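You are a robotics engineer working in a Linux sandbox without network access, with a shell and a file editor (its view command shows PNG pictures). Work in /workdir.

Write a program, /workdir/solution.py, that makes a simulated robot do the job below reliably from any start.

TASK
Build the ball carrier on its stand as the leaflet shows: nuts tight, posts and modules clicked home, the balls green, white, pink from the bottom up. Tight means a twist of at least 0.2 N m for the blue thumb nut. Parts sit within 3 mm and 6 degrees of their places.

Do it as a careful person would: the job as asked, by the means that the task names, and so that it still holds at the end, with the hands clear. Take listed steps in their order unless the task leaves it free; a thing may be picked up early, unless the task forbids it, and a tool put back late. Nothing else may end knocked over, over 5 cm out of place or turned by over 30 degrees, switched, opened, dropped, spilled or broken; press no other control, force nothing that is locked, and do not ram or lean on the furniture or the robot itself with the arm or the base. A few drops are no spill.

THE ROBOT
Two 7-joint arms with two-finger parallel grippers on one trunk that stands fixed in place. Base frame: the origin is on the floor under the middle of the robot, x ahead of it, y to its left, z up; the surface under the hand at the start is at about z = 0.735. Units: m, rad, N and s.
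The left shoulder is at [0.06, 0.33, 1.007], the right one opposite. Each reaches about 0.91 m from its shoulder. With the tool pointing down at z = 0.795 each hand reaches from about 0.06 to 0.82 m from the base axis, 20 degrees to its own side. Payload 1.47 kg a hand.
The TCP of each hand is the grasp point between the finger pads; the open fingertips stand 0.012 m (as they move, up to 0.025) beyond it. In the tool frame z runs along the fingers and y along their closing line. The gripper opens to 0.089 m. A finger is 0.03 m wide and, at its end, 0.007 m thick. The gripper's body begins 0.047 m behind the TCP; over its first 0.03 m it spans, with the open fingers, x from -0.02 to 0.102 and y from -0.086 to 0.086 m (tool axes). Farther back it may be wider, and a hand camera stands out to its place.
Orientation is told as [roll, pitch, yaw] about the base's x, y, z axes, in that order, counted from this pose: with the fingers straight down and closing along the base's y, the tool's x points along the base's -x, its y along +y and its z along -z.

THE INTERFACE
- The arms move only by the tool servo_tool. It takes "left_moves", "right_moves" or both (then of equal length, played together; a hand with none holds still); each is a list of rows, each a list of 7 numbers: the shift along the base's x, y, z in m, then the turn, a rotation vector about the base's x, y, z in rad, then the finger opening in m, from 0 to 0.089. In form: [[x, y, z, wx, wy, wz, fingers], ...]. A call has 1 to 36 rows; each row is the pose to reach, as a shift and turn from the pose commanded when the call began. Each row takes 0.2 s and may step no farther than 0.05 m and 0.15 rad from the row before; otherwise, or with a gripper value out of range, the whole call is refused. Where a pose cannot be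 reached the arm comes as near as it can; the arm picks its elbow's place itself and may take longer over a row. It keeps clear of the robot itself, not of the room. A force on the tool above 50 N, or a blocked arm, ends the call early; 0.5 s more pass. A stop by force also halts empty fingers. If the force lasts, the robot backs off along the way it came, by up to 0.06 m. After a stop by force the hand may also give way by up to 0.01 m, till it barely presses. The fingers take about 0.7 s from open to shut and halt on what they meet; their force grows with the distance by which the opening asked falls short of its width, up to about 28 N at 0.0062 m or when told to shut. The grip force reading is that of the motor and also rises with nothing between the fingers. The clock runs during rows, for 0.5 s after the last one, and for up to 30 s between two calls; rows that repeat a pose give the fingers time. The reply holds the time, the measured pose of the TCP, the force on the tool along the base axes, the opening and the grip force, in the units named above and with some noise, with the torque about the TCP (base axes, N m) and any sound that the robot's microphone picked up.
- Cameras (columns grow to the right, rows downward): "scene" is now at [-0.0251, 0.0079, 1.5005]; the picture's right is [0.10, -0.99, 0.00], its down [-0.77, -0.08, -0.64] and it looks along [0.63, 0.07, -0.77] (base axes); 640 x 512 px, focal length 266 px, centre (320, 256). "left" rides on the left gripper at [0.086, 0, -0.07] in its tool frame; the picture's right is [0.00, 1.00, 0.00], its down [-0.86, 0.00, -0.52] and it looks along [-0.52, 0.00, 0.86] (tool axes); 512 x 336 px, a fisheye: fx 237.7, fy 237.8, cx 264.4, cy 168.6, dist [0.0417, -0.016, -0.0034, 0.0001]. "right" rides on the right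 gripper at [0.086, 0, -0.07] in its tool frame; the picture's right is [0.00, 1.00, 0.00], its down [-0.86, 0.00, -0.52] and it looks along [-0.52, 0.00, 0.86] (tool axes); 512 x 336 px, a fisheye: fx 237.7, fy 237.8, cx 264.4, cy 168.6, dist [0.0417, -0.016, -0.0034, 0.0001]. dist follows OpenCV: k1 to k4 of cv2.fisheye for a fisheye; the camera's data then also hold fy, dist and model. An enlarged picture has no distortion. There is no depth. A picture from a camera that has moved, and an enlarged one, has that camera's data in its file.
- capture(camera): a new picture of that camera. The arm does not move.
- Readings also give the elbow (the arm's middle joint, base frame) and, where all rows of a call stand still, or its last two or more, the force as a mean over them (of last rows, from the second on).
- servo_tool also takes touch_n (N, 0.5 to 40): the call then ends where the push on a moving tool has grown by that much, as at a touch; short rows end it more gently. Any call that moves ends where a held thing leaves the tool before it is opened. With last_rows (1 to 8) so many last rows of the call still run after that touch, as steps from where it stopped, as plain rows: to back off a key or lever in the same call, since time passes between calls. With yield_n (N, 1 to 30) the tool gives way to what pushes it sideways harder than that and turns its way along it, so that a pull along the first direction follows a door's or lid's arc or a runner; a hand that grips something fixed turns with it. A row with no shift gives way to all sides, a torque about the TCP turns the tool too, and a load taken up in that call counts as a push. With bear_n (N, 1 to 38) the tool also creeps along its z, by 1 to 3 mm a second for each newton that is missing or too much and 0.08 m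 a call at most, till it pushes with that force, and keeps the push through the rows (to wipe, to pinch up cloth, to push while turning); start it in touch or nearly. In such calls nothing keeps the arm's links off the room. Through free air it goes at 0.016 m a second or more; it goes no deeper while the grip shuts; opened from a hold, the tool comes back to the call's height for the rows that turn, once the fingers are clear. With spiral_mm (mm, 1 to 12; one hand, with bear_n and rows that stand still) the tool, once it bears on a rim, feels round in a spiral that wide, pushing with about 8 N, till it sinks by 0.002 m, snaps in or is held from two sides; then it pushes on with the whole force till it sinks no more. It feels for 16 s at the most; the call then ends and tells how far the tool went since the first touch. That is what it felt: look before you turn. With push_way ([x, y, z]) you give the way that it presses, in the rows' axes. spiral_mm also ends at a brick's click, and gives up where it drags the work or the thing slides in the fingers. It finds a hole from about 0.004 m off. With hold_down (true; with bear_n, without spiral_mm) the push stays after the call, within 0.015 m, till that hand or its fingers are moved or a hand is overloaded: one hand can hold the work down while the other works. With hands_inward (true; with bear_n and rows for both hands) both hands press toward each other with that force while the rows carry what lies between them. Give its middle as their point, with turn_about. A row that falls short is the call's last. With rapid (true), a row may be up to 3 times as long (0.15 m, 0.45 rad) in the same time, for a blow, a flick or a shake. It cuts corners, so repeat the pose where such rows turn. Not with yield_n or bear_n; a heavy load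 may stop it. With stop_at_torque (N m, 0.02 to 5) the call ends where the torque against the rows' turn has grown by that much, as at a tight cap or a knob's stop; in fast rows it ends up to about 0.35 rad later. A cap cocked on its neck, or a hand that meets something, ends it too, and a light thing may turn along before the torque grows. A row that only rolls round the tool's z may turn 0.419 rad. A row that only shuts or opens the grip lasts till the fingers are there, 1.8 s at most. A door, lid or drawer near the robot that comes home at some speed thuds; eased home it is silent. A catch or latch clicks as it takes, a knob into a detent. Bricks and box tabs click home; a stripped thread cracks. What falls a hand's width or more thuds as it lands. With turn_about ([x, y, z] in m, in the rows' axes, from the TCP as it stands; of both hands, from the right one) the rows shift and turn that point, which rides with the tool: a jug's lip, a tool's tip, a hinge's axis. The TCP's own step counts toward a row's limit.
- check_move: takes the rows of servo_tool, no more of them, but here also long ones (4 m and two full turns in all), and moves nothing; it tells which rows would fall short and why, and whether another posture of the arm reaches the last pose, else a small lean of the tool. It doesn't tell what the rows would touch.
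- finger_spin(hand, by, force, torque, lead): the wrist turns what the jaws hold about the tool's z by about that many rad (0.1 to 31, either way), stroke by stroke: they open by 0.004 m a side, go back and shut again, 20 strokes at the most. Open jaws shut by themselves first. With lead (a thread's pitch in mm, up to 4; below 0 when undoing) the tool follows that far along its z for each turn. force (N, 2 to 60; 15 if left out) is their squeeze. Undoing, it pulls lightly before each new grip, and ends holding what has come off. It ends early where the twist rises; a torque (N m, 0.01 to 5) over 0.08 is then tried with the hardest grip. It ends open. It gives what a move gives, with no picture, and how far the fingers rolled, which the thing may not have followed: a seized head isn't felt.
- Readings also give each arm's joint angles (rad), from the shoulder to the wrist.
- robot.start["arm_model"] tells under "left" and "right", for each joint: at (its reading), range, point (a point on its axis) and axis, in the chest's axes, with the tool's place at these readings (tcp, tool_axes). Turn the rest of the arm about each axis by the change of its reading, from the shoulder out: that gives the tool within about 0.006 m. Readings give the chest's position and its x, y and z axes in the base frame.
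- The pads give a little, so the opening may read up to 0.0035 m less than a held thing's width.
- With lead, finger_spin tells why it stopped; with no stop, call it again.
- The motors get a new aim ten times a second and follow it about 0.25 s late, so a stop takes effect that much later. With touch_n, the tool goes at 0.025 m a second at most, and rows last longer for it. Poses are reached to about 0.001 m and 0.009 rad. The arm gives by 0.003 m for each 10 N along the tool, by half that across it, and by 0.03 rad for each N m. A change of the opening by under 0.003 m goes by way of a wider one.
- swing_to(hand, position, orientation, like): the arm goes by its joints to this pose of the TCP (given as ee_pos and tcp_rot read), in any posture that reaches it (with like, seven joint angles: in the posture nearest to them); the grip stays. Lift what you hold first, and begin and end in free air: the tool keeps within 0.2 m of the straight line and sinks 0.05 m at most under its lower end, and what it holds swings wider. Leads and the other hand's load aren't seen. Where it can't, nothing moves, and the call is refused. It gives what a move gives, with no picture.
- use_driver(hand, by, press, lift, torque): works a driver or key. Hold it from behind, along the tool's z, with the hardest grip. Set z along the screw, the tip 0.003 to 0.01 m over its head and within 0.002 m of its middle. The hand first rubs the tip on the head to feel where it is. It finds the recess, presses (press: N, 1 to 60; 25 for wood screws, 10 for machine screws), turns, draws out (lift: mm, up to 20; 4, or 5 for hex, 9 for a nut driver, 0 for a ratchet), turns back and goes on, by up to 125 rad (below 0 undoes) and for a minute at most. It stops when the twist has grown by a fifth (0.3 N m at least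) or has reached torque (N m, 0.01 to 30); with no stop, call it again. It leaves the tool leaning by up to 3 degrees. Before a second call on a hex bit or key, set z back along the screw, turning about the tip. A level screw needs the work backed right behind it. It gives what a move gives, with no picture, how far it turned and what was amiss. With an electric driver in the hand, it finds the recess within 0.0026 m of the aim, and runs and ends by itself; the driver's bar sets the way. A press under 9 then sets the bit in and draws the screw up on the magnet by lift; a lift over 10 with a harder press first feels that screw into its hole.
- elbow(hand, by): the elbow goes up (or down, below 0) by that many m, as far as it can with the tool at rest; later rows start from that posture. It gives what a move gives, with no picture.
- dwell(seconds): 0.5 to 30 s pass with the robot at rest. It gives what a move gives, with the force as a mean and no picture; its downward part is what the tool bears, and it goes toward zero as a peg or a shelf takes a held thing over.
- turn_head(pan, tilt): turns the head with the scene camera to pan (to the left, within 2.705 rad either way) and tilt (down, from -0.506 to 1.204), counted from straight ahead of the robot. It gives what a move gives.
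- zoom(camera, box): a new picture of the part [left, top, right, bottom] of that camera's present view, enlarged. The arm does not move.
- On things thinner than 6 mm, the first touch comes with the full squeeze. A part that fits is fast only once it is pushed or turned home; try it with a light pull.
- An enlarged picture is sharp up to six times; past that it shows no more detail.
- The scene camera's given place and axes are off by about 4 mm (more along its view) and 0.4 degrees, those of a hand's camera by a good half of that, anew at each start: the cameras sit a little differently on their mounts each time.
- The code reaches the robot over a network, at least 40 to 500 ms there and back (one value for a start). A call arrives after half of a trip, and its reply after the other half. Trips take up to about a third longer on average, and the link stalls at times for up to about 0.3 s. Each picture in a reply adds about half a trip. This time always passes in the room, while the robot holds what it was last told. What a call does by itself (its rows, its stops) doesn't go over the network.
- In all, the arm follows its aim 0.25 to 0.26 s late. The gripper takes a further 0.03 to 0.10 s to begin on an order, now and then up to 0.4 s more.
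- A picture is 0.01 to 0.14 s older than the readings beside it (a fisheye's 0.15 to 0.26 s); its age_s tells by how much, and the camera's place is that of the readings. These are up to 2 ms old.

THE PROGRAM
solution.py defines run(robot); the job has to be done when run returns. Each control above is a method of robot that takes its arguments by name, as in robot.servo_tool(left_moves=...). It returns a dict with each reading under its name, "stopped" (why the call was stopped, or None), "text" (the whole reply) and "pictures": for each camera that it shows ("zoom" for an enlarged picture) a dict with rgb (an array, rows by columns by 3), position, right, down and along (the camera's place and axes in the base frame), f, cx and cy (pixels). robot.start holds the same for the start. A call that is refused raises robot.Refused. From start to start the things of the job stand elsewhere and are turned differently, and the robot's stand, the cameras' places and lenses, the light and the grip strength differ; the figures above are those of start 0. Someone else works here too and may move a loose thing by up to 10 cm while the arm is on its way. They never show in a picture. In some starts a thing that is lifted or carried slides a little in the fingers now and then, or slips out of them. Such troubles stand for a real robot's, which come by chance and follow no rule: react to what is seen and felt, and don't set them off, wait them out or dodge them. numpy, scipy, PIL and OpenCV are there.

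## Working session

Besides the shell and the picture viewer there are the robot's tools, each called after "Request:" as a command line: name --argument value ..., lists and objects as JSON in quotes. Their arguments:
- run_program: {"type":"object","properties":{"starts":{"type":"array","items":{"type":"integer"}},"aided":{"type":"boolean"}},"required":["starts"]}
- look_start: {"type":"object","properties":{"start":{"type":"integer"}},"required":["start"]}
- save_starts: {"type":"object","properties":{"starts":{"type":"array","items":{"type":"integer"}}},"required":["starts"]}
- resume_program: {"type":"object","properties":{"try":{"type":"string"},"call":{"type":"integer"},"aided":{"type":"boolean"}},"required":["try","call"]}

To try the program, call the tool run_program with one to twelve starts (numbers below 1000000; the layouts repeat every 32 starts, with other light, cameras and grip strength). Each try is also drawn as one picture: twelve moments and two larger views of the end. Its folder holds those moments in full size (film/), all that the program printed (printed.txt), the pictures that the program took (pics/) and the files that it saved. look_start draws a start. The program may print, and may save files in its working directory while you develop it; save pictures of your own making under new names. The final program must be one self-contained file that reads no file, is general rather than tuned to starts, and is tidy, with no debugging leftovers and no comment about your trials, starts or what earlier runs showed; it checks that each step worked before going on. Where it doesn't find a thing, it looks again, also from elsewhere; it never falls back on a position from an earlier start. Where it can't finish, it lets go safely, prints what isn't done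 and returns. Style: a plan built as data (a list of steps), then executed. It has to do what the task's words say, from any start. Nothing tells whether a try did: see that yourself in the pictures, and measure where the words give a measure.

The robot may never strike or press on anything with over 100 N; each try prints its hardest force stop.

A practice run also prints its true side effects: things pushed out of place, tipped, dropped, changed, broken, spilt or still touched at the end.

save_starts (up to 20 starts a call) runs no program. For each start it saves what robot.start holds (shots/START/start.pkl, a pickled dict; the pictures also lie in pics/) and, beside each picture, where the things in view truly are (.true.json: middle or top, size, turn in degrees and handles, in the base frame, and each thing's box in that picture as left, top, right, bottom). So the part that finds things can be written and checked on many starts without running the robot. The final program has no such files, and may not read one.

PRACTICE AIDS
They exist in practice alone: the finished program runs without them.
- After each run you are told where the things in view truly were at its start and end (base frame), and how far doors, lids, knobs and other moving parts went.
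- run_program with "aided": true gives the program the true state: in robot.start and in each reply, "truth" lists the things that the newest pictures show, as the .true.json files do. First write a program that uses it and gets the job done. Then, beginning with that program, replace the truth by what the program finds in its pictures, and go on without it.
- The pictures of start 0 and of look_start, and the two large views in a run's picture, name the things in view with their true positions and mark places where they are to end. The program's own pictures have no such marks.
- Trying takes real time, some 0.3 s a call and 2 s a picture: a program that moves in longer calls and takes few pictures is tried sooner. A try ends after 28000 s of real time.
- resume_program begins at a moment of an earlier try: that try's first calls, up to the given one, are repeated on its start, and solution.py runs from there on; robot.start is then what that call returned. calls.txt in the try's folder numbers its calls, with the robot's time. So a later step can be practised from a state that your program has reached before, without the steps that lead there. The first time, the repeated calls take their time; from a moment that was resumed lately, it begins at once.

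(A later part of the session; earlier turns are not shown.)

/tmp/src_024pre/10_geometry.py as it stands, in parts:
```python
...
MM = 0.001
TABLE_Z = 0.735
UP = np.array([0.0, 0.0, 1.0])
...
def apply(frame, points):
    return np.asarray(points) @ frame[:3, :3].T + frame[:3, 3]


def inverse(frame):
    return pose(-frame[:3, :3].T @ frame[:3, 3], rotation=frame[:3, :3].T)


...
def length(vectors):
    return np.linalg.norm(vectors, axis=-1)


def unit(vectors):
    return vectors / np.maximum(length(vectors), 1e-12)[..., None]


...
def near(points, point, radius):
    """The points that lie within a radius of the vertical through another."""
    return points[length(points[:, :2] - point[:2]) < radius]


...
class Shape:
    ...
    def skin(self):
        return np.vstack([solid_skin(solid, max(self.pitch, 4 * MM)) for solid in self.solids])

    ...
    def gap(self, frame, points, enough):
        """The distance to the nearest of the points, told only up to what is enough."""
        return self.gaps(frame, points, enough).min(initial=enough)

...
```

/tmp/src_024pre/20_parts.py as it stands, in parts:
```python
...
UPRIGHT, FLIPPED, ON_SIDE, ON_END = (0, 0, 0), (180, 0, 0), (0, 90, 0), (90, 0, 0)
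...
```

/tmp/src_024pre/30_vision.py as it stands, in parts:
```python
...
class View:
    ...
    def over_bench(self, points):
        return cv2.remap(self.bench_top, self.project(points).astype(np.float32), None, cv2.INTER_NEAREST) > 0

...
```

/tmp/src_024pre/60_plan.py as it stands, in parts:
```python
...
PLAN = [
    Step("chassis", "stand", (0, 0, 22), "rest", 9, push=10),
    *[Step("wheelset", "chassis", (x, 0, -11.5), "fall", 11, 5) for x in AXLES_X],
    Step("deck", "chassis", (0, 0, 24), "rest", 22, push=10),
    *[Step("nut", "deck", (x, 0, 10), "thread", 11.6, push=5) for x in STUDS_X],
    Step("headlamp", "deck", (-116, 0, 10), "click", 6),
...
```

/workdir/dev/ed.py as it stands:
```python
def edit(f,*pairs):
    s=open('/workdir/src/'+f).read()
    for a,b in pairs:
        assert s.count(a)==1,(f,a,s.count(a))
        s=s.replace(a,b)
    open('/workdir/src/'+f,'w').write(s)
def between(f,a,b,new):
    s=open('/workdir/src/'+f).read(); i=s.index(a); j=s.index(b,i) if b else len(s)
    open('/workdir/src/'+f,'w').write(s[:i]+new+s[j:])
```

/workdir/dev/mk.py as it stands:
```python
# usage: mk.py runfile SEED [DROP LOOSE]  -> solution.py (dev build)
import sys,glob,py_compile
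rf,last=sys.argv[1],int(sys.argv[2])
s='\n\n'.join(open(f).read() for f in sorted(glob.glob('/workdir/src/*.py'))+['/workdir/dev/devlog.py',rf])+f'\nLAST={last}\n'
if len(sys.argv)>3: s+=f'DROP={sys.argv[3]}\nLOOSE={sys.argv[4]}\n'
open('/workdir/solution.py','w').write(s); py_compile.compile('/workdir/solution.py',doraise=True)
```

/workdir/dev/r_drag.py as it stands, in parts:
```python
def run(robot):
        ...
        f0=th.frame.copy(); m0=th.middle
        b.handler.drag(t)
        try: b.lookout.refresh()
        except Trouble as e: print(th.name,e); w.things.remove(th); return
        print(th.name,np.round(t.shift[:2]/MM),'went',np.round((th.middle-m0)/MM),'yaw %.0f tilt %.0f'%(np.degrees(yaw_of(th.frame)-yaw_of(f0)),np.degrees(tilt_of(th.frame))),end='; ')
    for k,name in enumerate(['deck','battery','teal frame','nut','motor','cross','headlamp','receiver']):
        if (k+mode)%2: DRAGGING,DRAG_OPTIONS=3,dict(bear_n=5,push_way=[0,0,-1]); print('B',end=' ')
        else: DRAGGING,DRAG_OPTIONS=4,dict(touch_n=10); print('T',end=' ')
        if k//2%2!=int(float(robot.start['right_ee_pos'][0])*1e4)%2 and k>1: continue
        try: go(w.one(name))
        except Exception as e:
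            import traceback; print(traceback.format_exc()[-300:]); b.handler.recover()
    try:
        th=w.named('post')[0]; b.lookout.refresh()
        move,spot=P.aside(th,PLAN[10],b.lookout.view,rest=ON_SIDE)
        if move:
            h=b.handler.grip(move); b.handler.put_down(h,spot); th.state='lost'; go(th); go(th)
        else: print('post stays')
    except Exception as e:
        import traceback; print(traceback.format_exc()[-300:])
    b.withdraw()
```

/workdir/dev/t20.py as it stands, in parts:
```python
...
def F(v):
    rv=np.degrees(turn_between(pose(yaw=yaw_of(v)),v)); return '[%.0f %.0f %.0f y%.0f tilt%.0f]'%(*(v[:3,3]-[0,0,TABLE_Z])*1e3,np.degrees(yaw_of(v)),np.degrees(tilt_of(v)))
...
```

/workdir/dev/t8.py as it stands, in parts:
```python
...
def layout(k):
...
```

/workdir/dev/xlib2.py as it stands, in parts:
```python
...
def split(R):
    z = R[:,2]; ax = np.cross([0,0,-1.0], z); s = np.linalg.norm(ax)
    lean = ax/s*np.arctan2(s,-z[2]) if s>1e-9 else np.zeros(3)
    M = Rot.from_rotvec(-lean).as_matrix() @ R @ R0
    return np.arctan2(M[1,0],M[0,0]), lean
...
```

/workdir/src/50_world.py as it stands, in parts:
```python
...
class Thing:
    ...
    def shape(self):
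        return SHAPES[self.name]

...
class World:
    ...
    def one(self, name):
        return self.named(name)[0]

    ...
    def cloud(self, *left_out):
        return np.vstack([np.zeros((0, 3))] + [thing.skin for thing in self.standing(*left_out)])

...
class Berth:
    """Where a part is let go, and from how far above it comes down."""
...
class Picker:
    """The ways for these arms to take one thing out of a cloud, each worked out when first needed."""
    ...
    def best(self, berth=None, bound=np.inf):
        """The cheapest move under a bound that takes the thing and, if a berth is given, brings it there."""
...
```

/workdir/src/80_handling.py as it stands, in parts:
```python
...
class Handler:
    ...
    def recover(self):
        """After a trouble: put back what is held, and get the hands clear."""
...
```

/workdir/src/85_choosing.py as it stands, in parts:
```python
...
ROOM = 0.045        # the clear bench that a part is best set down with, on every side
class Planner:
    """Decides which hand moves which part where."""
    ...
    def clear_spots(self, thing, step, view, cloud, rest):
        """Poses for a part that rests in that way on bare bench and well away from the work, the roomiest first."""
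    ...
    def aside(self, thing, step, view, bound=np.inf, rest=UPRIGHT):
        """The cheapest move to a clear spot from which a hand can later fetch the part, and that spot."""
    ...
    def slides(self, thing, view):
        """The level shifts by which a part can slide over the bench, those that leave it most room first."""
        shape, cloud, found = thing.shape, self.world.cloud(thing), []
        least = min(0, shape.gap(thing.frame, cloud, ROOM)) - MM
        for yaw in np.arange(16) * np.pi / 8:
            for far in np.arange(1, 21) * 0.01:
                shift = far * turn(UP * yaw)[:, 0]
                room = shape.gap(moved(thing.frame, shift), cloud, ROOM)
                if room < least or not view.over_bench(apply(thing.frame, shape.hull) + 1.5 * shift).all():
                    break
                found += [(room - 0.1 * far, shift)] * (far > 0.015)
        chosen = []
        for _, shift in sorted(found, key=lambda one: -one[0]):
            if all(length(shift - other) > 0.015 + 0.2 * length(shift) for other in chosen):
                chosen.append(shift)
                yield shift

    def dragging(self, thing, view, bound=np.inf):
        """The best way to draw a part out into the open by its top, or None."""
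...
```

Request:
run_program --starts '[4,5,6,8]'

```text
start 4: the program ran to its end; ended at 116 s after 52 calls; force stops 0; side effects: none; picture: runs/024_start4/film.png
truly, at the start (base frame, m): cart chassis middle [0.54, 0.443, 0.758], turned 92.0 degrees; wheelset middle [0.739, 0.5, 0.763], turned 34.0 degrees; wheelset middle [0.713, 0.268, 0.763], turned 107.0 degrees; cart deck middle [0.524, 0.044, 0.743], turned -90.0 degrees; teal rack frame middle [0.41, 0.144, 0.74], turned -22.0 degrees; purple rack frame middle [0.452, 0.347, 0.74], turned -97.0 degrees; green cargo ball middle [0.49, -0.233, 0.761], turned -159.0 degrees; white cargo ball middle [0.868, -0.125, 0.761], turned 115.0 degrees; pink cargo ball middle [0.766, 0.002, 0.761], turned 86.0 degrees; rack cross middle [0.437, 0.484, 0.747], turned -39.0 degrees; blue thumb nut middle [0.691, 0.165, 0.742], turned -149.0 degrees; blue thumb nut middle [0.36, 0.349, 0.742], turned -160.0 degrees; drive motor middle [0.778, -0.258, 0.752], turned 82.0 degrees; battery block middle [0.431, -0.016, 0.75], turned -115.0 degrees; receiver block middle [0.738, -0.048, 0.746], turned -180.0 degrees; headlamp middle [0.416, -0.086, 0.75], turned -114.0 degrees
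truly, at the end (base frame, m): cart chassis middle [0.54, 0.443, 0.758], turned 92.0 degrees; wheelset middle [0.739, 0.5, 0.763], turned 34.0 degrees; wheelset middle [0.713, 0.268, 0.763], turned 107.0 degrees; cart deck middle [0.524, 0.044, 0.743], turned -90.0 degrees; teal rack frame middle [0.41, 0.144, 0.74], turned -22.0 degrees; purple rack frame middle [0.452, 0.347, 0.74], turned -97.0 degrees; green cargo ball middle [0.49, -0.233, 0.761], turned -159.0 degrees; white cargo ball middle [0.868, -0.125, 0.761], turned 115.0 degrees; pink cargo ball middle [0.766, 0.002, 0.761], turned 86.0 degrees; rack cross middle [0.437, 0.484, 0.747], turned -39.0 degrees; blue thumb nut middle [0.691, 0.165, 0.742], turned -149.0 degrees; blue thumb nut middle [0.36, 0.349, 0.742], turned -160.0 degrees; drive motor middle [0.778, -0.258, 0.752], turned 82.0 degrees; battery block middle [0.431, -0.016, 0.75], turned -115.0 degrees; receiver block middle [0.738, -0.048, 0.746], turned -180.0 degrees; headlamp middle [0.416, -0.086, 0.75], turned -114.0 degrees
T ^^^^^^^^^^^^^^^^^^^^^^^^^^^^^^^^^^^^^^^^^^^^^
cv2.error: OpenCV(4.12.0) /io/opencv/modules/imgproc/src/imgwarp.cpp:1821: error: (-215:Assertion failed) ((map1.type() == CV_32FC2 || map1.type() == CV_16SC2) && map2.empty()) || (map1.type() == CV_32FC1 && map2.type() == CV_32FC1) in function 'remap'


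B ^^^^^^^^^^^^^^^^^^^^^^^^^^^^^^^^^^^^^^^^^^^^^
cv2.error: OpenCV(4.12.0) /io/opencv/modules/imgproc/src/imgwarp.cpp:1821: error: (-215:Assertion failed) ((map1.type() == CV_32FC2 || map1.type() == CV_16SC2) && map2.empty()) || (map1.type() == CV_32FC1 && map2.type() == CV_32FC1) in function 'remap'


T ^^^^^^^^^^^^^^^^^^^^^^^^^^^^^^^^^^^^^^^^^^^^^
cv2.error: OpenCV(4.12.0) /io/opencv/modules/imgproc/src/imgwarp.cpp:1821: error: (-215:Assertion failed) ((map1.type() == CV_32FC2 || map1.type() == CV_16SC2) && map2.empty()) || (map1.type() == CV_32FC1 && map2.type() == CV_32FC1) in function 'remap'


B ^^^^^^^^^^^^^^^^^^^^^^^^^^^^^^^^^^^^^^^^^^^^^
cv2.error: OpenCV(4.12.0) /io/opencv/modules/imgproc/src/imgwarp.cpp:1821: error: (-215:Assertion failed) ((map1.type() == CV_32FC2 || map1.type() == CV_16SC2) && map2.empty()) || (map1.type() == CV_32FC1 && map2.type() == CV_32FC1) in function 'remap'


T B T ^^^^^^^^^^^^^^^^^^^^^^^^^^^^^^^^^^^^^^^^^^^^^
cv2.error: OpenCV(4.12.0) /io/opencv/modules/imgproc/src/imgwarp.cpp:1821: error: (-215:Assertion failed) ((map1.type() == CV_32FC2 || map1.type() == CV_16SC2) && map2.empty()) || (map1.type() == CV_32FC1 && map2.type() == CV_32FC1) in function 'remap'


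B ^^^^^^^^^^^^^^^^^^^^^^^^^^^^^^^^^^^^^^^^^^^^^
cv2.error: OpenCV(4.12.0) /io/opencv/modules/imgproc/src/imgwarp.cpp:1821: error: (-215:Assertion failed) ((map1.type() == CV_32FC2 || map1.type() == CV_16SC2) && map2.empty()) || (map1.type() == CV_32FC1 && map2.type() == CV_32FC1) in function 'remap'


post stays

start 5: the program ran to its end; ended at 108 s after 49 calls; force stops 0; side effects: none; picture: runs/024_start5/film.png
truly, at the start (base frame, m): cart chassis middle [0.435, 0.171, 0.758], turned -89.0 degrees; wheelset middle [0.583, 0.337, 0.765], turned -90.0 degrees; wheelset middle [0.614, 0.116, 0.763], turned -6.0 degrees; cart deck middle [0.428, -0.15, 0.743], turned -92.0 degrees; teal rack frame middle [0.349, 0.078, 0.74], turned 93.0 degrees; purple rack frame middle [0.325, 0.189, 0.74], turned 58.0 degrees; green cargo ball middle [0.547, -0.452, 0.761], turned -167.0 degrees; white cargo ball middle [0.315, -0.344, 0.761], turned -27.0 degrees; pink cargo ball middle [0.557, -0.088, 0.761], turned -71.0 degrees; rack cross middle [0.457, 0.413, 0.747], turned 178.0 degrees; blue thumb nut middle [0.288, -0.215, 0.742], turned 128.0 degrees; blue thumb nut middle [0.585, -0.015, 0.742], turned -120.0 degrees; drive motor middle [0.418, -0.37, 0.752], turned 71.0 degrees; battery block middle [0.309, -0.005, 0.75], turned 11.0 degrees; receiver block middle [0.383, -0.433, 0.746], turned 92.0 degrees; headlamp middle [0.728, -0.265, 0.75], turned 69.0 degrees
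truly, at the end (base frame, m): cart chassis middle [0.435, 0.171, 0.758], turned -89.0 degrees; wheelset middle [0.583, 0.337, 0.765], turned -90.0 degrees; wheelset middle [0.614, 0.116, 0.763], turned -6.0 degrees; cart deck middle [0.428, -0.15, 0.743], turned -92.0 degrees; teal rack frame middle [0.349, 0.078, 0.74], turned 93.0 degrees; purple rack frame middle [0.325, 0.189, 0.74], turned 58.0 degrees; green cargo ball middle [0.547, -0.452, 0.761], turned -167.0 degrees; white cargo ball middle [0.315, -0.344, 0.761], turned -27.0 degrees; pink cargo ball middle [0.557, -0.088, 0.761], turned -71.0 degrees; rack cross middle [0.457, 0.413, 0.747], turned 178.0 degrees; blue thumb nut middle [0.288, -0.215, 0.742], turned 128.0 degrees; blue thumb nut middle [0.585, -0.015, 0.742], turned -120.0 degrees; drive motor middle [0.418, -0.37, 0.752], turned 71.0 degrees; battery block middle [0.309, -0.005, 0.75], turned 11.0 degrees; receiver block middle [0.383, -0.433, 0.746], turned 92.0 degrees; headlamp middle [0.728, -0.265, 0.75], turned 69.0 degrees
T ^^^^^^^^^^^^^^^^^^^^^^^^^^^^^^^^^^^^^^^^^^^^^
cv2.error: OpenCV(4.12.0) /io/opencv/modules/imgproc/src/imgwarp.cpp:1821: error: (-215:Assertion failed) ((map1.type() == CV_32FC2 || map1.type() == CV_16SC2) && map2.empty()) || (map1.type() == CV_32FC1 && map2.type() == CV_32FC1) in function 'remap'


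B ^^^^^^^^^^^^^^^^^^^^^^^^^^^^^^^^^^^^^^^^^^^^^
cv2.error: OpenCV(4.12.0) /io/opencv/modules/imgproc/src/imgwarp.cpp:1821: error: (-215:Assertion failed) ((map1.type() == CV_32FC2 || map1.type() == CV_16SC2) && map2.empty()) || (map1.type() == CV_32FC1 && map2.type() == CV_32FC1) in function 'remap'


T B T ^^^^^^^^^^^^^^^^^^^^^^^^^^^^^^^^^^^^^^^^^^^^^
cv2.error: OpenCV(4.12.0) /io/opencv/modules/imgproc/src/imgwarp.cpp:1821: error: (-215:Assertion failed) ((map1.type() == CV_32FC2 || map1.type() == CV_16SC2) && map2.empty()) || (map1.type() == CV_32FC1 && map2.type() == CV_32FC1) in function 'remap'


B ^^^^^^^^^^^^^^^^^^^^^^^^^^^^^^^^^^^^^^^^^^^^^
cv2.error: OpenCV(4.12.0) /io/opencv/modules/imgproc/src/imgwarp.cpp:1821: error: (-215:Assertion failed) ((map1.type() == CV_32FC2 || map1.type() == CV_16SC2) && map2.empty()) || (map1.type() == CV_32FC1 && map2.type() == CV_32FC1) in function 'remap'


T B post stays

start 6: the program ran to its end; ended at 98 s after 53 calls; force stops 0; side effects: none; picture: runs/024_start6/film.png
truly, at the start (base frame, m): cart chassis middle [0.587, 0.254, 0.758], turned -86.0 degrees; wheelset middle [0.775, 0.379, 0.765], turned -22.0 degrees; wheelset middle [0.737, 0.24, 0.763], turned -78.0 degrees; cart deck middle [0.576, -0.099, 0.743], turned -90.0 degrees; teal rack frame middle [0.467, 0.113, 0.74], turned -66.0 degrees; purple rack frame middle [0.459, 0.239, 0.74], turned -22.0 degrees; green cargo ball middle [0.804, -0.196, 0.761], turned 59.0 degrees; white cargo ball middle [0.581, -0.396, 0.761], turned 80.0 degrees; pink cargo ball middle [0.748, -0.108, 0.761], turned -59.0 degrees; rack cross middle [0.456, -0.019, 0.747], turned -20.0 degrees; blue thumb nut middle [0.427, 0.316, 0.742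], turned -77.0 degrees; blue thumb nut middle [0.448, -0.242, 0.742], turned -145.0 degrees; drive motor middle [0.484, -0.325, 0.752], turned 42.0 degrees; battery block middle [0.572, -0.275, 0.75], turned 143.0 degrees; receiver block middle [0.477, -0.151, 0.746], turned -82.0 degrees; headlamp middle [0.739, 0.004, 0.75], turned -58.0 degrees
truly, at the end (base frame, m): cart chassis middle [0.587, 0.254, 0.758], turned -86.0 degrees; wheelset middle [0.775, 0.379, 0.765], turned -22.0 degrees; wheelset middle [0.737, 0.24, 0.763], turned -78.0 degrees; cart deck middle [0.576, -0.099, 0.743], turned -90.0 degrees; teal rack frame middle [0.467, 0.113, 0.74], turned -66.0 degrees; purple rack frame middle [0.459, 0.239, 0.74], turned -22.0 degrees; green cargo ball middle [0.804, -0.196, 0.761], turned 59.0 degrees; white cargo ball middle [0.581, -0.396, 0.761], turned 80.0 degrees; pink cargo ball middle [0.748, -0.108, 0.761], turned -59.0 degrees; rack cross middle [0.456, -0.019, 0.747], turned -20.0 degrees; blue thumb nut middle [0.427, 0.316, 0.742], turned -77.0 degrees; blue thumb nut middle [0.448, -0.242, 0.742], turned -145.0 degrees; drive motor middle [0.484, -0.325, 0.752], turned 42.0 degrees; battery block middle [0.572, -0.275, 0.75], turned 143.0 degrees; receiver block middle [0.477, -0.151, 0.746], turned -82.0 degrees; headlamp middle [0.739, 0.004, 0.75], turned -58.0 degrees
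T ^^^^^^^^^^^^^^^^^^^^^^^^^^^^^^^^^^^^^^^^^^^^^
cv2.error: OpenCV(4.12.0) /io/opencv/modules/imgproc/src/imgwarp.cpp:1821: error: (-215:Assertion failed) ((map1.type() == CV_32FC2 || map1.type() == CV_16SC2) && map2.empty()) || (map1.type() == CV_32FC1 && map2.type() == CV_32FC1) in function 'remap'


B ^^^^^^^^^^^^^^^^^^^^^^^^^^^^^^^^^^^^^^^^^^^^^
cv2.error: OpenCV(4.12.0) /io/opencv/modules/imgproc/src/imgwarp.cpp:1821: error: (-215:Assertion failed) ((map1.type() == CV_32FC2 || map1.type() == CV_16SC2) && map2.empty()) || (map1.type() == CV_32FC1 && map2.type() == CV_32FC1) in function 'remap'


T ^^^^^^^^^^^^^^^^^^^^^^^^^^^^^^^^^^^^^^^^^^^^^
cv2.error: OpenCV(4.12.0) /io/opencv/modules/imgproc/src/imgwarp.cpp:1821: error: (-215:Assertion failed) ((map1.type() == CV_32FC2 || map1.type() == CV_16SC2) && map2.empty()) || (map1.type() == CV_32FC1 && map2.type() == CV_32FC1) in function 'remap'


B ^^^^^^^^^^^^^^^^^^^^^^^^^^^^^^^^^^^^^^^^^^^^^
cv2.error: OpenCV(4.12.0) /io/opencv/modules/imgproc/src/imgwarp.cpp:1821: error: (-215:Assertion failed) ((map1.type() == CV_32FC2 || map1.type() == CV_16SC2) && map2.empty()) || (map1.type() == CV_32FC1 && map2.type() == CV_32FC1) in function 'remap'


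T B T ^^^^^^^^^^^^^^^^^^^^^^^^^^^^^^^^^^^^^^^^^^^^^
cv2.error: OpenCV(4.12.0) /io/opencv/modules/imgproc/src/imgwarp.cpp:1821: error: (-215:Assertion failed) ((map1.type() == CV_32FC2 || map1.type() == CV_16SC2) && map2.empty()) || (map1.type() == CV_32FC1 && map2.type() == CV_32FC1) in function 'remap'


B ^^^^^^^^^^^^^^^^^^^^^^^^^^^^^^^^^^^^^^^^^^^^^
cv2.error: OpenCV(4.12.0) /io/opencv/modules/imgproc/src/imgwarp.cpp:1821: error: (-215:Assertion failed) ((map1.type() == CV_32FC2 || map1.type() == CV_16SC2) && map2.empty()) || (map1.type() == CV_32FC1 && map2.type() == CV_32FC1) in function 'remap'


post stays

start 8: the program ran to its end; ended at 116 s after 48 calls; force stops 0; side effects: none; picture: runs/024_start8/film.png
truly, at the start (base frame, m): cart chassis middle [0.445, 0.471, 0.758], turned -91.0 degrees; wheelset middle [0.531, 0.58, 0.765], turned -5.0 degrees; wheelset middle [0.569, 0.361, 0.763], turned -102.0 degrees; cart deck middle [0.427, 0.044, 0.743], turned -95.0 degrees; teal rack frame middle [0.328, 0.304, 0.74], turned 26.0 degrees; purple rack frame middle [0.616, 0.287, 0.74], turned -69.0 degrees; green cargo ball middle [0.309, -0.208, 0.761], turned 119.0 degrees; white cargo ball middle [0.308, -0.022, 0.761], turned 129.0 degrees; pink cargo ball middle [0.486, -0.232, 0.761], turned -55.0 degrees; rack cross middle [0.322, 0.414, 0.747], turned -63.0 degrees; blue thumb nut middle [0.582, 0.07, 0.742], turned -149.0 degrees; blue thumb nut middle [0.615, 0.174, 0.742], turned -65.0 degrees; drive motor middle [0.391, -0.126, 0.752], turned -80.0 degrees; battery block middle [0.332, 0.139, 0.75], turned -120.0 degrees; receiver block middle [0.289, -0.116, 0.746], turned -19.0 degrees; headlamp middle [0.298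, 0.05, 0.75], turned 79.0 degrees
truly, at the end (base frame, m): cart chassis middle [0.445, 0.471, 0.758], turned -91.0 degrees; wheelset middle [0.531, 0.58, 0.765], turned -5.0 degrees; wheelset middle [0.569, 0.361, 0.763], turned -102.0 degrees; cart deck middle [0.427, 0.044, 0.743], turned -95.0 degrees; teal rack frame middle [0.328, 0.304, 0.74], turned 26.0 degrees; purple rack frame middle [0.616, 0.287, 0.74], turned -69.0 degrees; green cargo ball middle [0.309, -0.208, 0.761], turned 119.0 degrees; white cargo ball middle [0.308, -0.022, 0.761], turned 129.0 degrees; pink cargo ball middle [0.486, -0.232, 0.761], turned -55.0 degrees; rack cross middle [0.322, 0.414, 0.747], turned -63.0 degrees; blue thumb nut middle [0.582, 0.07, 0.742], turned -149.0 degrees; blue thumb nut middle [0.615, 0.174, 0.742], turned -65.0 degrees; drive motor middle [0.391, -0.126, 0.752], turned -80.0 degrees; battery block middle [0.332, 0.139, 0.75], turned -120.0 degrees; receiver block middle [0.289, -0.116, 0.746], turned -19.0 degrees; headlamp middle [0.298, 0.05, 0.75], turned 79.0 degrees
T ^^^^^^^^^^^^^^^^^^^^^^^^^^^^^^^^^^^^^^^^^^^^^
cv2.error: OpenCV(4.12.0) /io/opencv/modules/imgproc/src/imgwarp.cpp:1821: error: (-215:Assertion failed) ((map1.type() == CV_32FC2 || map1.type() == CV_16SC2) && map2.empty()) || (map1.type() == CV_32FC1 && map2.type() == CV_32FC1) in function 'remap'


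B ^^^^^^^^^^^^^^^^^^^^^^^^^^^^^^^^^^^^^^^^^^^^^
cv2.error: OpenCV(4.12.0) /io/opencv/modules/imgproc/src/imgwarp.cpp:1821: error: (-215:Assertion failed) ((map1.type() == CV_32FC2 || map1.type() == CV_16SC2) && map2.empty()) || (map1.type() == CV_32FC1 && map2.type() == CV_32FC1) in function 'remap'


T B T ^^^^^^^^^^^^^^^^^^^^^^^^^^^^^^^^^^^^^^^^^^^^^
cv2.error: OpenCV(4.12.0) /io/opencv/modules/imgproc/src/imgwarp.cpp:1821: error: (-215:Assertion failed) ((map1.type() == CV_32FC2 || map1.type() == CV_16SC2) && map2.empty()) || (map1.type() == CV_32FC1 && map2.type() == CV_32FC1) in function 'remap'


B ^^^^^^^^^^^^^^^^^^^^^^^^^^^^^^^^^^^^^^^^^^^^^
cv2.error: OpenCV(4.12.0) /io/opencv/modules/imgproc/src/imgwarp.cpp:1821: error: (-215:Assertion failed) ((map1.type() == CV_32FC2 || map1.type() == CV_16SC2) && map2.empty()) || (map1.type() == CV_32FC1 && map2.type() == CV_32FC1) in function 'remap'


T B post stays
```

```bash
cd /workdir; sed -n 1,150p src/30_vision.py; sed -n 1,40p dev/t8.py
```

```text
# ------------------------------------------------------------------ vision

# Warmth (log red/blue) and greenness of each colour, counted from the bench top's own,
# and the range of its brightness as a multiple of the bench top's.
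COLOURS = {
    "yellow": (1.30, 0.42, 0.3, 9), "orange": (1.35, 0.02, 0.3, 9), "red": (1.10, -0.40, 0.2, 9),
    "purple": (0.30, -0.43, 0.1, 0.85), "pink": (0.41, -0.31, 0.55, 9),
    "green": (0.25, 0.44, 0.2, 9), "teal": (-0.28, 0.28, 0.15, 9), "blue": (-0.60, -0.03, 0.15, 9),
    "wood": (0.70, 0.06, 0.3, 9), "brass": (0.62, 0.13, 0.3, 9), "cream": (0.26, 0.025, 0.55, 9),
    "white": (0.18, 0.0, 0.6, 9), "pale": (0.19, 0.06, 0.5, 9), "grey": (0.12, 0.05, 0.5, 9),
}
GREEN_WEIGHT = 1.5


class View:
    """A picture, with its camera's pose (right, down, along) corrected for the mount's error."""

    def __init__(self, picture, mount=None, bench=None):
        self.picture = picture
        axes = np.column_stack([picture["right"], picture["down"], picture["along"]])
        self.given = squared(pose(picture["position"], rotation=axes))
        self.remount(np.eye(4) if mount is None else mount)
        self.rgb = cv2.GaussianBlur(picture["rgb"].astype(np.float32), (0, 0), 0.7) + 8
        self.bench = self.bench_colour() if bench is None else bench
        self.fields = {}
        self.jaws = []

    def remount(self, mount):
        self.frame = self.given @ mount
        self.eye = self.frame[:3, 3]

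    def bench_colour(self):
        """The colour of the bench top, which is the bluish part of a wide picture."""
        pixels = self.rgb[::4, ::4].reshape(-1, 3)
        pixels = pixels[pixels.mean(1) > 0.55 * np.percentile(pixels.mean(1), 80)]
        blueness = pixels[:, 2] / pixels[:, 0]
        low, high = np.percentile(blueness, [72, 92])
        return np.median(pixels[(blueness >= low) & (blueness <= high)], axis=0)

    def project(self, points):
        """Pixel coordinates of points in the base frame."""
        picture = self.picture
        local = (points - self.eye) @ self.frame[:3, :3]
        scale = 1 / np.maximum(local[..., 2], 1e-6)
        if picture.get("model") == "fisheye":
            off = np.maximum(length(local[..., :2]), 1e-9)
            angle = np.arctan2(off, local[..., 2])
            scale = angle * np.polyval([*picture["dist"][::-1], 1], angle ** 2) / off
        focal = [picture["f"], picture.get("fy", picture["f"])]
        return local[..., :2] * scale[..., None] * focal + [picture["cx"], picture["cy"]]

    def shows(self, points, border=2):
        pixels = self.project(points)
        size = np.array(self.rgb.shape[1::-1])
        return np.all((pixels > border) & (pixels < size - border), axis=-1)

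    def covered(self, points, others):
        """Which of the points, all at one height, fall on other things that are not far below them."""
        mask = np.zeros(self.rgb.shape[:2], np.uint8)
        for shape, frame in others:
            for solid in shape.solids:
                skin = apply(frame, solid_skin(solid, max(solid.half) / 3))
                if not solid.bore and skin[:, 2].max() > points[..., 2].min() - 0.012 and self.shows(skin).any():
                    cv2.fillConvexPoly(mask, cv2.convexHull(self.project(skin).astype(np.int32)), 1)
        return cv2.remap(mask, self.project(points).astype(np.float32), None, cv2.INTER_NEAREST) > 0

    @cached_property
    def bench_top(self):
        """A mask of the bench top, with all that lies on it."""
        _, labels, stats, _ = cv2.connectedComponentsWithStats((self.field("bench", 3) > 0.7).astype(np.uint8))
        large = 1 + np.flatnonzero(stats[1:, cv2.CC_STAT_AREA] > 0.01 * labels.size)
        mask = np.zeros(labels.shape, np.uint8)
        if len(large):
            cv2.fillConvexPoly(mask, cv2.convexHull(cv2.findNonZero(np.isin(labels, large).astype(np.uint8))), 1)
        return cv2.dilate(mask, np.ones((9, 9)))

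    def over_bench(self, points):
        return cv2.remap(self.bench_top, self.project(points).astype(np.float32), None, cv2.INTER_NEAREST) > 0

    def pixel_size(self, point):
        return length(point - self.eye) / self.picture["f"]

    def field(self, colour, blur=0):
        """How much each pixel looks like the colour, from 0 to 1."""
        if (colour, blur) not in self.fields:
            self.fields[colour, blur] = (cv2.GaussianBlur(self.field(colour), (0, 0), blur) if blur
                                         else likeness(self.rgb / self.bench, colour))
        return self.fields[colour, blur]

    def sample(self, colours, points, blur=0):
        """The fields' values at the points, whose first axis goes with the colours."""
        pixels = (self.project(points) - 0.5).astype(np.float32).reshape(len(points), -1, 2)
        values = np.zeros(pixels.shape[:2], np.float32)
        for colour in set(colours):
            rows = colours == colour
            values[rows] = cv2.remap(self.field(colour, blur), pixels[rows], None,
                                     cv2.INTER_LINEAR, borderMode=cv2.BORDER_REPLICATE)
        return values.reshape(points.shape[:-1])


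def likeness(relative, colour):
    if colour.startswith("not "):
        return 1 - likeness(relative, colour[4:])
    bright = relative.mean(-1)
    if colour == "shade":
        return -np.log(bright).astype(np.float32)
    if colour == "chrome":
        grain = np.abs(np.log(bright) - cv2.GaussianBlur(np.log(bright), (0, 0), 3))
        return np.clip(cv2.GaussianBlur(grain, (0, 0), 2) / 0.06, 0, 1).astype(np.float32) * likeness(relative, "not red")
    red, green, blue = np.moveaxis(np.log(relative), -1, 0)
    warm, greenish = red - blue, GREEN_WEIGHT * (green - (red + blue) / 2)
    if colour == "bench":
        return ((np.hypot(warm, greenish) < 0.11) & (bright > 0.5)).astype(np.float32)
    if colour == "dark":
        return (np.clip((0.85 - bright) / 0.55, 0, 1)
                * np.clip((0.55 - np.hypot(warm, greenish)) / 0.2, 0, 1)).astype(np.float32)
    a, b, darkest, brightest = COLOURS[colour]
    b *= GREEN_WEIGHT
    strength = np.hypot(a, b)
    along = (warm * a + greenish * b) / strength
    aside = (warm * b - greenish * a) / (0.3 * np.maximum(along, strength) + 0.03)
    result = np.clip(along / strength, 0, 1) * np.exp(-aside ** 4)
    result *= np.clip((1.45 * strength + 0.15 - along) / 0.1, 0, 1)
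    result *= np.clip((bright - darkest) / 0.1, 0, 1) * np.clip((brightest - bright) / 0.2, 0, 1)
    return result.astype(np.float32)


def outline(view, shape, frame, others=()):
    """Points, outward normals and colours of the edges of a shape that a view should show."""
    cores, tangents, first, second, rounding, colours, marks = shape.edges
    cores = apply(frame, cores)
    tangents, first, second = (v @ frame[:3, :3].T for v in (tangents, first, second))
    rays = unit(cores - view.eye)
    normals = unit(np.cross(tangents, rays))
    normals *= np.sign(dot(normals, np.where(marks[:, None], second, first + second)))[:, None]
    across = rays - tangents * dot(rays, tangents)[:, None]
    normals = unit(normals - across * (rounding / length(cores - view.eye) / np.maximum(dot(across, across), 0.09))[:, None])
    points = cores + rounding[:, None] * normals
    keep = np.where(marks, dot(first, rays) < -0.2, dot(first, rays) * dot(second, rays) < 0)
    keep &= (colours != "shade") | (dot(first, rays) < -0.6) & (view.pixel_size(frame[:3, 3]) < 0.5 * MM)
    keep &= view.shows(points, 5)
    points, normals, rays, colours, marks = (v[keep] for v in (points, normals, rays, colours, marks))
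    beside = points + np.where(marks[:, None], -1.5 * rays, 0.8 * normals) * MM
    keep = shape.struck(frame, beside, -rays) < 0
    behind = shape.struck(frame, beside, rays)
    backdrop = np.where(behind < 0, "", shape.solid_colours[behind])
    keep &= marks | np.where(np.char.startswith(colours, "not "), np.char.add("not ", backdrop) == colours, backdrop != colours)
    for other, other_frame in [*others, *view.jaws]:
        keep[keep] = other.struck(other_frame, (beside - 2 * MM * rays)[keep], -rays[keep]) < 0
    return points[keep], normals[keep], colours[keep]
# offline planner check on true layouts
exec(open('/workdir/dev/t6.py').read().split("if __name__")[0])
STANDS={0:(611,105),1:(610,207),2:(574,109),3:(528,63),4:(619,160),5:(516,14),6:(672,55),7:(516,58),9:(567,119),11:(627,53),13:(571,152),14:(529,174),15:(677,118),17:(585,108),18:(523,108),8:(522,210)}
class FakeArm(Arm):
    def __init__(s,side): s.side=side; s.sign=1 if side=='left' else -1; s.shoulder=np.array([0.06,s.sign*0.33,1.007]); s.shunned=[]
class FakeView:
    def __init__(s,c): s.c=c
    def shows(s,p): return np.ones(p.shape[:-1],bool)
    def over_bench(s,p): return s.sample(0,p,0)>0
    def sample(s,col,p,b): return ((p[...,0]>s.c[0]-0.265)&(p[...,1]>s.c[1]-0.44)).astype(float)
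def layout(k):
    fs=sorted(glob.glob('/workdir/runs/0[12]*_start%d/world00.pkl'%k)+glob.glob('/workdir/runs/0[2-9]*_start%d/world00.pkl'%(k+32)))
    if fs and fs[-1]>'/workdir/runs/017':
        w=World(); w.things+=[Thing(*t) for t in pickle.load(open(fs[-1],'rb'))]
        return w,FakeView(w.one('stand').frame[:3,3])
    w=World(); c=np.array([*STANDS[k],735])*MM
    for n,d,yaw in (('stand',(0,0),-90),('post holder',(58,-300),90),('ball tray',(-10,-300),90),('wheel tray',(33,274),90),('gear',(-77,505),0),('leaflet',(148,10),0),('leaflet',(148,800),0)):
        w.things.append(Thing(n,pose(c+np.array([*d,0])*MM,np.radians(yaw)),'fixed'))
    for x in (-69,-23,23,69): w.things.append(Thing('post',w.one('post holder').frame@pose([x*MM,0,0.015])))
    for n,ts in truth(k).items():
        for t in ts:
            if n not in SHAPES: continue
            yaw=np.radians(t['yaw']); p=np.array(t['centre'])-turn(UP*yaw)@SHAPES[n].middle; p[2]=max(0.735,p[2]) if n=='wheelset' or 'ball' in n else 0.735
            w.things.append(Thing(n,pose(p,yaw)))
    return w,FakeView(c)
def log(*a): pass
if __name__=='__main__':
  arms=[FakeArm('left'),FakeArm('right')]
  for k in map(int,sys.argv[1].split(',')):
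    w,view=layout(k); out=[]; T0=time.time(); P=Planner(w,arms)
    for st in PLAN:
        t0=time.time()
        for tries in range(8):
            try: move,spot=P.next_move(st,view)
            except Trouble as e: out.append('%s:NONE'%st.part); move=None; break
            if spot is None: break
            out.append('<%s %s%d/%.1f to %d,%d>'%(move.thing.name,move.arm.side[0],round(np.degrees(np.arcsin((move.thing.frame@move.pick.tool)[2,0]))),move.cost,*(spot[:2,3]*1e3))); move.thing.frame=spot
        th=move.thing if move else w.named(st.part,'loose')[0]
        if move:
            a=move.arm; berth=st.berth(w)
```

```bash
cd /workdir; cat > /tmp/e2.py <<'EOF'
exec(open('/workdir/dev/ed.py').read())
edit('85_choosing.py',('view.over_bench(apply(thing.frame, shape.hull) + 1.5 * shift).all()','view.over_bench(footprint + shift + 0.02 * unit(shift)).all()'),
('''        least = min(0, shape.gap(thing.frame, cloud, ROOM)) - MM
''','''        least = min(0, shape.gap(thing.frame, cloud, ROOM)) - MM
        footprint = apply(thing.frame, shape.hull[None]) * [1, 1, 0] + UP * TABLE_Z
'''))
EOF
python /tmp/e2.py
python - <<'EOF'
s=open('/workdir/dev/r_drag.py').read()
s=s.replace("""        move,spot=P.aside(th,PLAN[10],b.lookout.view,rest=ON_SIDE)
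""","""        pk=Picker(b.mover.arms,th,w.cloud(th)); move=None
        for spot in islice(P.clear_spots(th,PLAN[10],b.lookout.view,pk.cloud,ON_SIDE),12):
            move=pk.best(Berth(spot),60)
            if move: break
""").replace("print(traceback.format_exc()[-300:]); b.handler.recover()","print(traceback.format_exc()[-300:]); return")
s=s.replace("        if k//2%2!=int(float(robot.start['right_ee_pos'][0])*1e4)%2 and k>1: continue\n","")
open('/workdir/dev/r_drag.py','w').write(s)
EOF
python dev/mk.py dev/r_drag.py 0
cat > /tmp/t1.py <<'EOF'
exec(open('/workdir/dev/t21.py').read().split('\nif __name__')[0])
w,view=layout(4); P=Planner(w,arms)
for n in ['deck','battery','teal frame','nut','motor','cross','headlamp','receiver']:
    t0=time.time(); th=w.one(n); t=P.dragging(th,view); print(n,t and (t.arm.side,F(t.tool),t.shift,t.cost,apply(inverse(th.frame),apply(t.tool,[0,0,0.0245]))/MM),time.time()-t0)
EOF
python /tmp/t1.py
```

```text
Traceback (most recent call last):
  File "/tmp/t1.py", line 4, in <module>
    t0=time.time(); th=w.one(n); t=P.dragging(th,view); print(n,t and (t.arm.side,F(t.tool),t.shift,t.cost,apply(inverse(th.frame),apply(t.tool,[0,0,0.0245]))/MM),time.time()-t0)
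                                   ~~~~~~~~~~^^^^^^^^^
  File "/workdir/src/85_choosing.py", line 181, in dragging
    for shift in islice(self.slides(thing, view), 12):
                 ~~~~~~^^^^^^^^^^^^^^^^^^^^^^^^^^^^^^
  File "/workdir/src/85_choosing.py", line 166, in slides
    found += [(room - 0.1 * far, shift)] * (far > 0.015)
             ~~~~~~~~~~~~~~~~~~~~~~~~~~~~^~~~~~~~~~~~~~~
TypeError: can't multiply sequence by non-int of type 'numpy.bool'
```

```bash
cd /workdir; cat > /tmp/e2.py <<'EOF'
exec(open('/workdir/dev/ed.py').read())
edit('85_choosing.py',('''                found += [(room - 0.1 * far, shift)] * (far > 0.015)
''','''                found.append((room - 0.1 * far, shift))
'''),('np.arange(1, 21) * 0.01','np.arange(1, 17) * 0.012'))
EOF
python /tmp/e2.py; python /tmp/t1.py; python dev/mk.py dev/r_drag.py 0
```

```text
deck ('left', '[531 7 40 y-150 tilt180]', array([-0.  , -0.01,  0.  ]), np.float64(0.0), array([38.  ,  8.55, 15.91])) 0.5383810997009277
battery ('left', '[425 -12 54 y-150 tilt180]', array([0.  , 0.01, 0.  ]), np.float64(0.0), array([ 0.  ,  6.51, 29.54])) 0.614243745803833
teal frame ('right', '[381 133 34 y180 tilt180]', array([-0.  , -0.01,  0.  ]), np.float64(0.0), array([-21.6,  21.6,  10. ])) 0.5338671207427979
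nut ('left', '[357 351 38 y-120 tilt180]', array([0.  , 0.01, 0.  ]), np.float64(0.22730873866038337), array([-1.87,  1.25, 13.4 ])) 1.886566400527954
motor ('right', '[785 -261 61 y-30 tilt165]', array([-0.  ,  0.01,  0.  ]), np.float64(0.8789062499999998), array([-5.45,  2.81, 37.82])) 2.8724205493927
cross ('left', '[435 489 48 y-90 tilt180]', array([-0.01, -0.01,  0.  ]), np.float64(0.0), array([ 2.86,  2.86, 23.98])) 0.42514610290527344
headlamp ('left', '[414 -89 54 y180 tilt180]', array([ 0.01, -0.01,  0.  ]), np.float64(0.0), array([ 0.  , -0.62, 30.  ])) 0.3996162414550781
receiver ('right', '[753 -65 50 y90 tilt150]', array([-0.  , -0.14,  0.  ]), np.float64(4.457994154493907), array([12.61, -6.22, 29.24])) 16.9921395778656
```

```bash
cd /workdir; cat > /tmp/e2.py <<'EOF'
exec(open('/workdir/dev/ed.py').read())
between('85_choosing.py','        tops = thing.skin[thing.skin[:, 2]','        best = None\n        for shift in islice','''        skin = thing.skin
        heights = [skin[close, 2].max() for close in cKDTree(skin[:, :2]).query_ball_point(skin[:, :2], 0.017)]
        tops = skin[skin[:, 2] > np.array(heights) - 1.5 * MM]
        points = [tops[length(tops - thing.middle).argmin()]]
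        for _ in range(5):
            points.append(tops[length(tops[:, None] - points).min(1).argmax()])
        points = [near(tops, point, 0.012).mean(0) for point in points]
''')
EOF
python /tmp/e2.py; grep -n "def near" -A4 src/10_geometry.py; python /tmp/t1.py; python dev/mk.py dev/r_drag.py 0
```

```text
81:def near(points, point, radius):
82-    """The points that lie within a radius of the vertical through another."""
83-    return points[length(points[:, :2] - point[:2]) < radius]
84-
85-
deck ('left', '[523 45 34 y-150 tilt180]', array([-0.  , -0.01,  0.  ]), np.float64(0.0), array([ 0.31, -0.  , 10.  ])) 0.5463275909423828
battery ('left', '[442 -20 54 y-150 tilt180]', array([0.  , 0.01, 0.  ]), np.float64(0.0), array([  0.  , -12.  ,  29.55])) 0.46607303619384766
teal frame ('right', '[381 133 34 y180 tilt180]', array([-0.  , -0.01,  0.  ]), np.float64(0.0), array([-21.75,  21.75,  10.  ])) 0.43552732467651367
nut ('left', '[361 347 38 y60 tilt180]', array([0.  , 0.01, 0.  ]), np.float64(0.22211487680716874), array([ 2.37, -2.37, 13.4 ])) 1.8548588752746582
motor ('right', '[790 -263 61 y-30 tilt165]', array([-0.  ,  0.01,  0.  ]), np.float64(0.8789062499999998), array([-6.03, -1.62, 37.74])) 3.0638668537139893
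cross ('left', '[436 485 48 y-90 tilt180]', array([-0.01, -0.01,  0.  ]), np.float64(0.0), array([ 0.  ,  0.  , 23.86])) 0.5126657485961914
headlamp ('left', '[416 -85 54 y180 tilt180]', array([ 0.01, -0.01,  0.  ]), np.float64(0.0), array([-4.07, -0.  , 29.76])) 0.5566787719726562
receiver ('right', '[752 -65 50 y90 tilt150]', array([-0.  , -0.14,  0.  ]), np.float64(4.408967576229848), array([12.07, -6.31, 29.26])) 16.326963424682617
```

Request:
run_program --starts '[4]'

```text
start 4: the program ran to its end; ended at 981 s after 321 calls; force stops 0; side effects: none; picture: runs/025_start4/film.png
truly, at the start (base frame, m): cart chassis middle [0.54, 0.443, 0.758], turned 92.0 degrees; wheelset middle [0.739, 0.5, 0.763], turned 34.0 degrees; wheelset middle [0.713, 0.268, 0.763], turned 107.0 degrees; cart deck middle [0.524, 0.044, 0.743], turned -90.0 degrees; teal rack frame middle [0.41, 0.144, 0.74], turned -22.0 degrees; purple rack frame middle [0.452, 0.347, 0.74], turned -97.0 degrees; green cargo ball middle [0.49, -0.233, 0.761], turned -159.0 degrees; white cargo ball middle [0.868, -0.125, 0.761], turned 115.0 degrees; pink cargo ball middle [0.766, 0.002, 0.761], turned 86.0 degrees; rack cross middle [0.437, 0.484, 0.747], turned -39.0 degrees; blue thumb nut middle [0.691, 0.165, 0.742], turned -149.0 degrees; blue thumb nut middle [0.36, 0.349, 0.742], turned -160.0 degrees; drive motor middle [0.778, -0.258, 0.752], turned 82.0 degrees; battery block middle [0.431, -0.016, 0.75], turned -115.0 degrees; receiver block middle [0.738, -0.048, 0.746], turned -180.0 degrees; headlamp middle [0.416, -0.086, 0.75], turned -114.0 degrees
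truly, at the end (base frame, m): cart chassis middle [0.54, 0.443, 0.758], turned 92.0 degrees; wheelset middle [0.739, 0.5, 0.763], turned 34.0 degrees; wheelset middle [0.713, 0.268, 0.763], turned 107.0 degrees; cart deck middle [0.525, 0.043, 0.743], turned -90.0 degrees; teal rack frame middle [0.41, 0.165, 0.74], turned -22.0 degrees; purple rack frame middle [0.452, 0.347, 0.74], turned -97.0 degrees; green cargo ball middle [0.49, -0.233, 0.761], turned -159.0 degrees; white cargo ball middle [0.868, -0.125, 0.761], turned 115.0 degrees; pink cargo ball middle [0.766, 0.009, 0.761], turned 68.0 degrees; rack cross middle [0.437, 0.513, 0.747], turned -39.0 degrees; blue thumb nut middle [0.691, 0.165, 0.742], turned -149.0 degrees; blue thumb nut middle [0.361, 0.375, 0.742], turned -159.0 degrees; drive motor middle [0.778, -0.258, 0.752], turned 82.0 degrees; battery block middle [0.431, 0.014, 0.75], turned -115.0 degrees; receiver block middle [0.713, -0.018, 0.746], turned -176.0 degrees; headlamp middle [0.405, -0.097, 0.75], turned -113.0 degrees
T deck [ -0. -12.] went [ 2. -1. -0.] yaw -0 tilt 0; B battery [ 0. 30.] went [-1. 30.  0.] yaw -1 tilt 0; T teal frame the teal frame is nowhere to be seen
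B nut [ 0. 30.] went [ 2. 27.  0.] yaw -174 tilt 0; T motor [-11. -28.] went [-5.  1.  0.] yaw 0 tilt 0; B cross [ 0. 30.] went [ 2. 31.  0.] yaw 0 tilt 0; T headlamp [-21. -21.] went [-13. -11.   0.] yaw -3 tilt 0; B receiver [-59.  59.] went [-27.  29.   0.] yaw 4 tilt 0; post none
post none
```

```bash
cd /workdir; grep -n -E "drag|examine|found|servo_tool" runs/025_start4/log.txt | sed 's/np.float64//g' | cut -c1-260 | head -70
```

```text
6:44 t113    > servo_tool stopped in row 21 (left hand): TOUCH
7:44 t113 drag (0.73 -1.70 -0.30) (0.80 -0.20 0.20)
8:45 t115 dragged (0.23 -12.70 -0.20) (0.20 1.00 0.40)
9:61 t154 examine deck (506.34 -3.77 750.00) 3 0.66 [524.2 43.2 1.5 y-90.0 t-0.5,0.4] exam001
10:68 t183 examine deck (524.99 43.82 743.11) 3 0.87 [525.2 43.6 -0.1 y-89.9 t0.1,-0.1] exam002
11:68 t183 found deck [525.1 43.6 -0.0 y-89.9] False
12:76 t216    > servo_tool stopped in row 19 (left hand): TOUCH
13:76 t216 drag (0.66 0.28 0.25) (-0.10 0.10 0.30)
14:77 t219 dragged (1.76 28.58 -0.05) (0.30 -1.10 4.00)
15:90 t252 examine battery (429.87 16.82 750.00) 3 0.84 [430.2 13.9 0.6 y65.2 t-1.1,0.5] exam003
16:90 t252 found battery [430.1 14.3 0.0 y65.2] False
17:98 t284    > servo_tool stopped in row 22 (right hand): TOUCH
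18:98 t284 drag (0.21 0.26 -0.10) (-0.10 -0.10 0.60)
19:99 t286 dragged (0.41 29.06 -0.30) (0.30 -0.40 0.60)
20:115 t324 examine teal frame (423.99 175.64 750.00) 3 0.50 [409.5 165.8 1.2 y67.5 t-0.8,0.6] exam004
21:140 t388    > servo_tool stopped in row 18 (left hand): TOUCH
22:140 t388 drag (0.45 -0.06 1.40) (-0.90 -0.70 0.30)
23:141 t390 dragged (1.15 29.84 1.40) (-0.70 -1.70 5.70)
24:154 t424 examine nut (353.40 366.82 750.00) 3 0.79 [361.0 375.1 1.0 y0.6 t-0.1,0.7] exam005
25:154 t424 found nut [361.2 375.0 0.0 y-174.0] False
26:162 t454    > servo_tool stopped in row 22 (right hand): TOUCH
27:162 t454 drag (0.56 0.60 -0.00) (0.30 0.30 0.80)
28:163 t457 dragged (-11.64 -28.30 -0.50) (-0.30 0.30 -0.10)
29:176 t487 examine motor (553.40 499.17 750.00) 3 0.00 None exam006
30:183 t513 examine motor (223.99 496.23 750.00) 3 0.00 None exam007
31:193 t545 examine motor (783.10 -258.85 752.25) 3 0.69 [791.0 -260.5 0.8 y82.5 t-2.7,0.5] exam008
32:193 t545 found motor [791.3 -259.6 0.0 y82.3] False
33:201 t581    > servo_tool stopped in row 20 (left hand): TOUCH
34:201 t581 drag (0.57 0.04 0.04) (1.20 0.70 -0.10)
35:202 t583 dragged (0.57 30.24 -0.06) (0.30 -1.60 2.70)
36:215 t612 examine cross (429.87 505.05 750.00) 3 0.64 [437.7 513.8 0.2 y51.0 t-0.1,0.0] exam009
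37:215 t612 found cross [437.7 513.8 0.0 y51.1] False
38:223 t638    > servo_tool stopped in row 21 (left hand): TOUCH
39:223 t638 drag (0.53 -0.69 0.04) (-0.30 0.00 1.10)
40:224 t641 dragged (-21.17 -20.89 0.04) (0.30 0.70 1.60)
41:239 t675 examine headlamp (406.34 -100.82 750.00) 3 0.64 [403.2 -100.0 0.5 y-113.0 t0.2,-1.1] exam010
42:239 t675 found headlamp [402.9 -100.0 0.0 y-112.5] False
43:247 t720    > servo_tool stopped in row 21 (left hand): TOUCH
44:247 t720 drag (0.20 -0.75 -0.08) (-0.30 1.20 1.30)
45:248 t726 dragged (-59.60 59.25 -17.38) (0.10 -0.80 -0.40)
46:260 t752 examine receiver (700.46 -18.47 750.00) 3 0.80 [713.0 -17.8 0.2 y3.7 t0.6,1.8] exam011
47:260 t752 found receiver [713.6 -18.0 0.0 y3.9] False
52:277 t808    > servo_tool stopped in row 12 (left hand): TOUCH
54:294 t849 examine post (423.99 166.82 750.00) 3 0.46 [423.7 284.3 6.4 y-98.1 t81.5,-5.6] exam012
55:308 t904 examine post (422.90 210.04 770.63) 3 0.43 [422.8 284.1 4.1 y-90.0 t81.7,0.7] exam013
56:317 t943 examine post (790.53 154.05 742.80) 3 0.64 [792.9 80.0 8.7 y-0.4 t-79.4,52.2] exam014
57:317 t943 found post [792.9 80.0 8.7 y90.8 t1.9,-127.8] True
```

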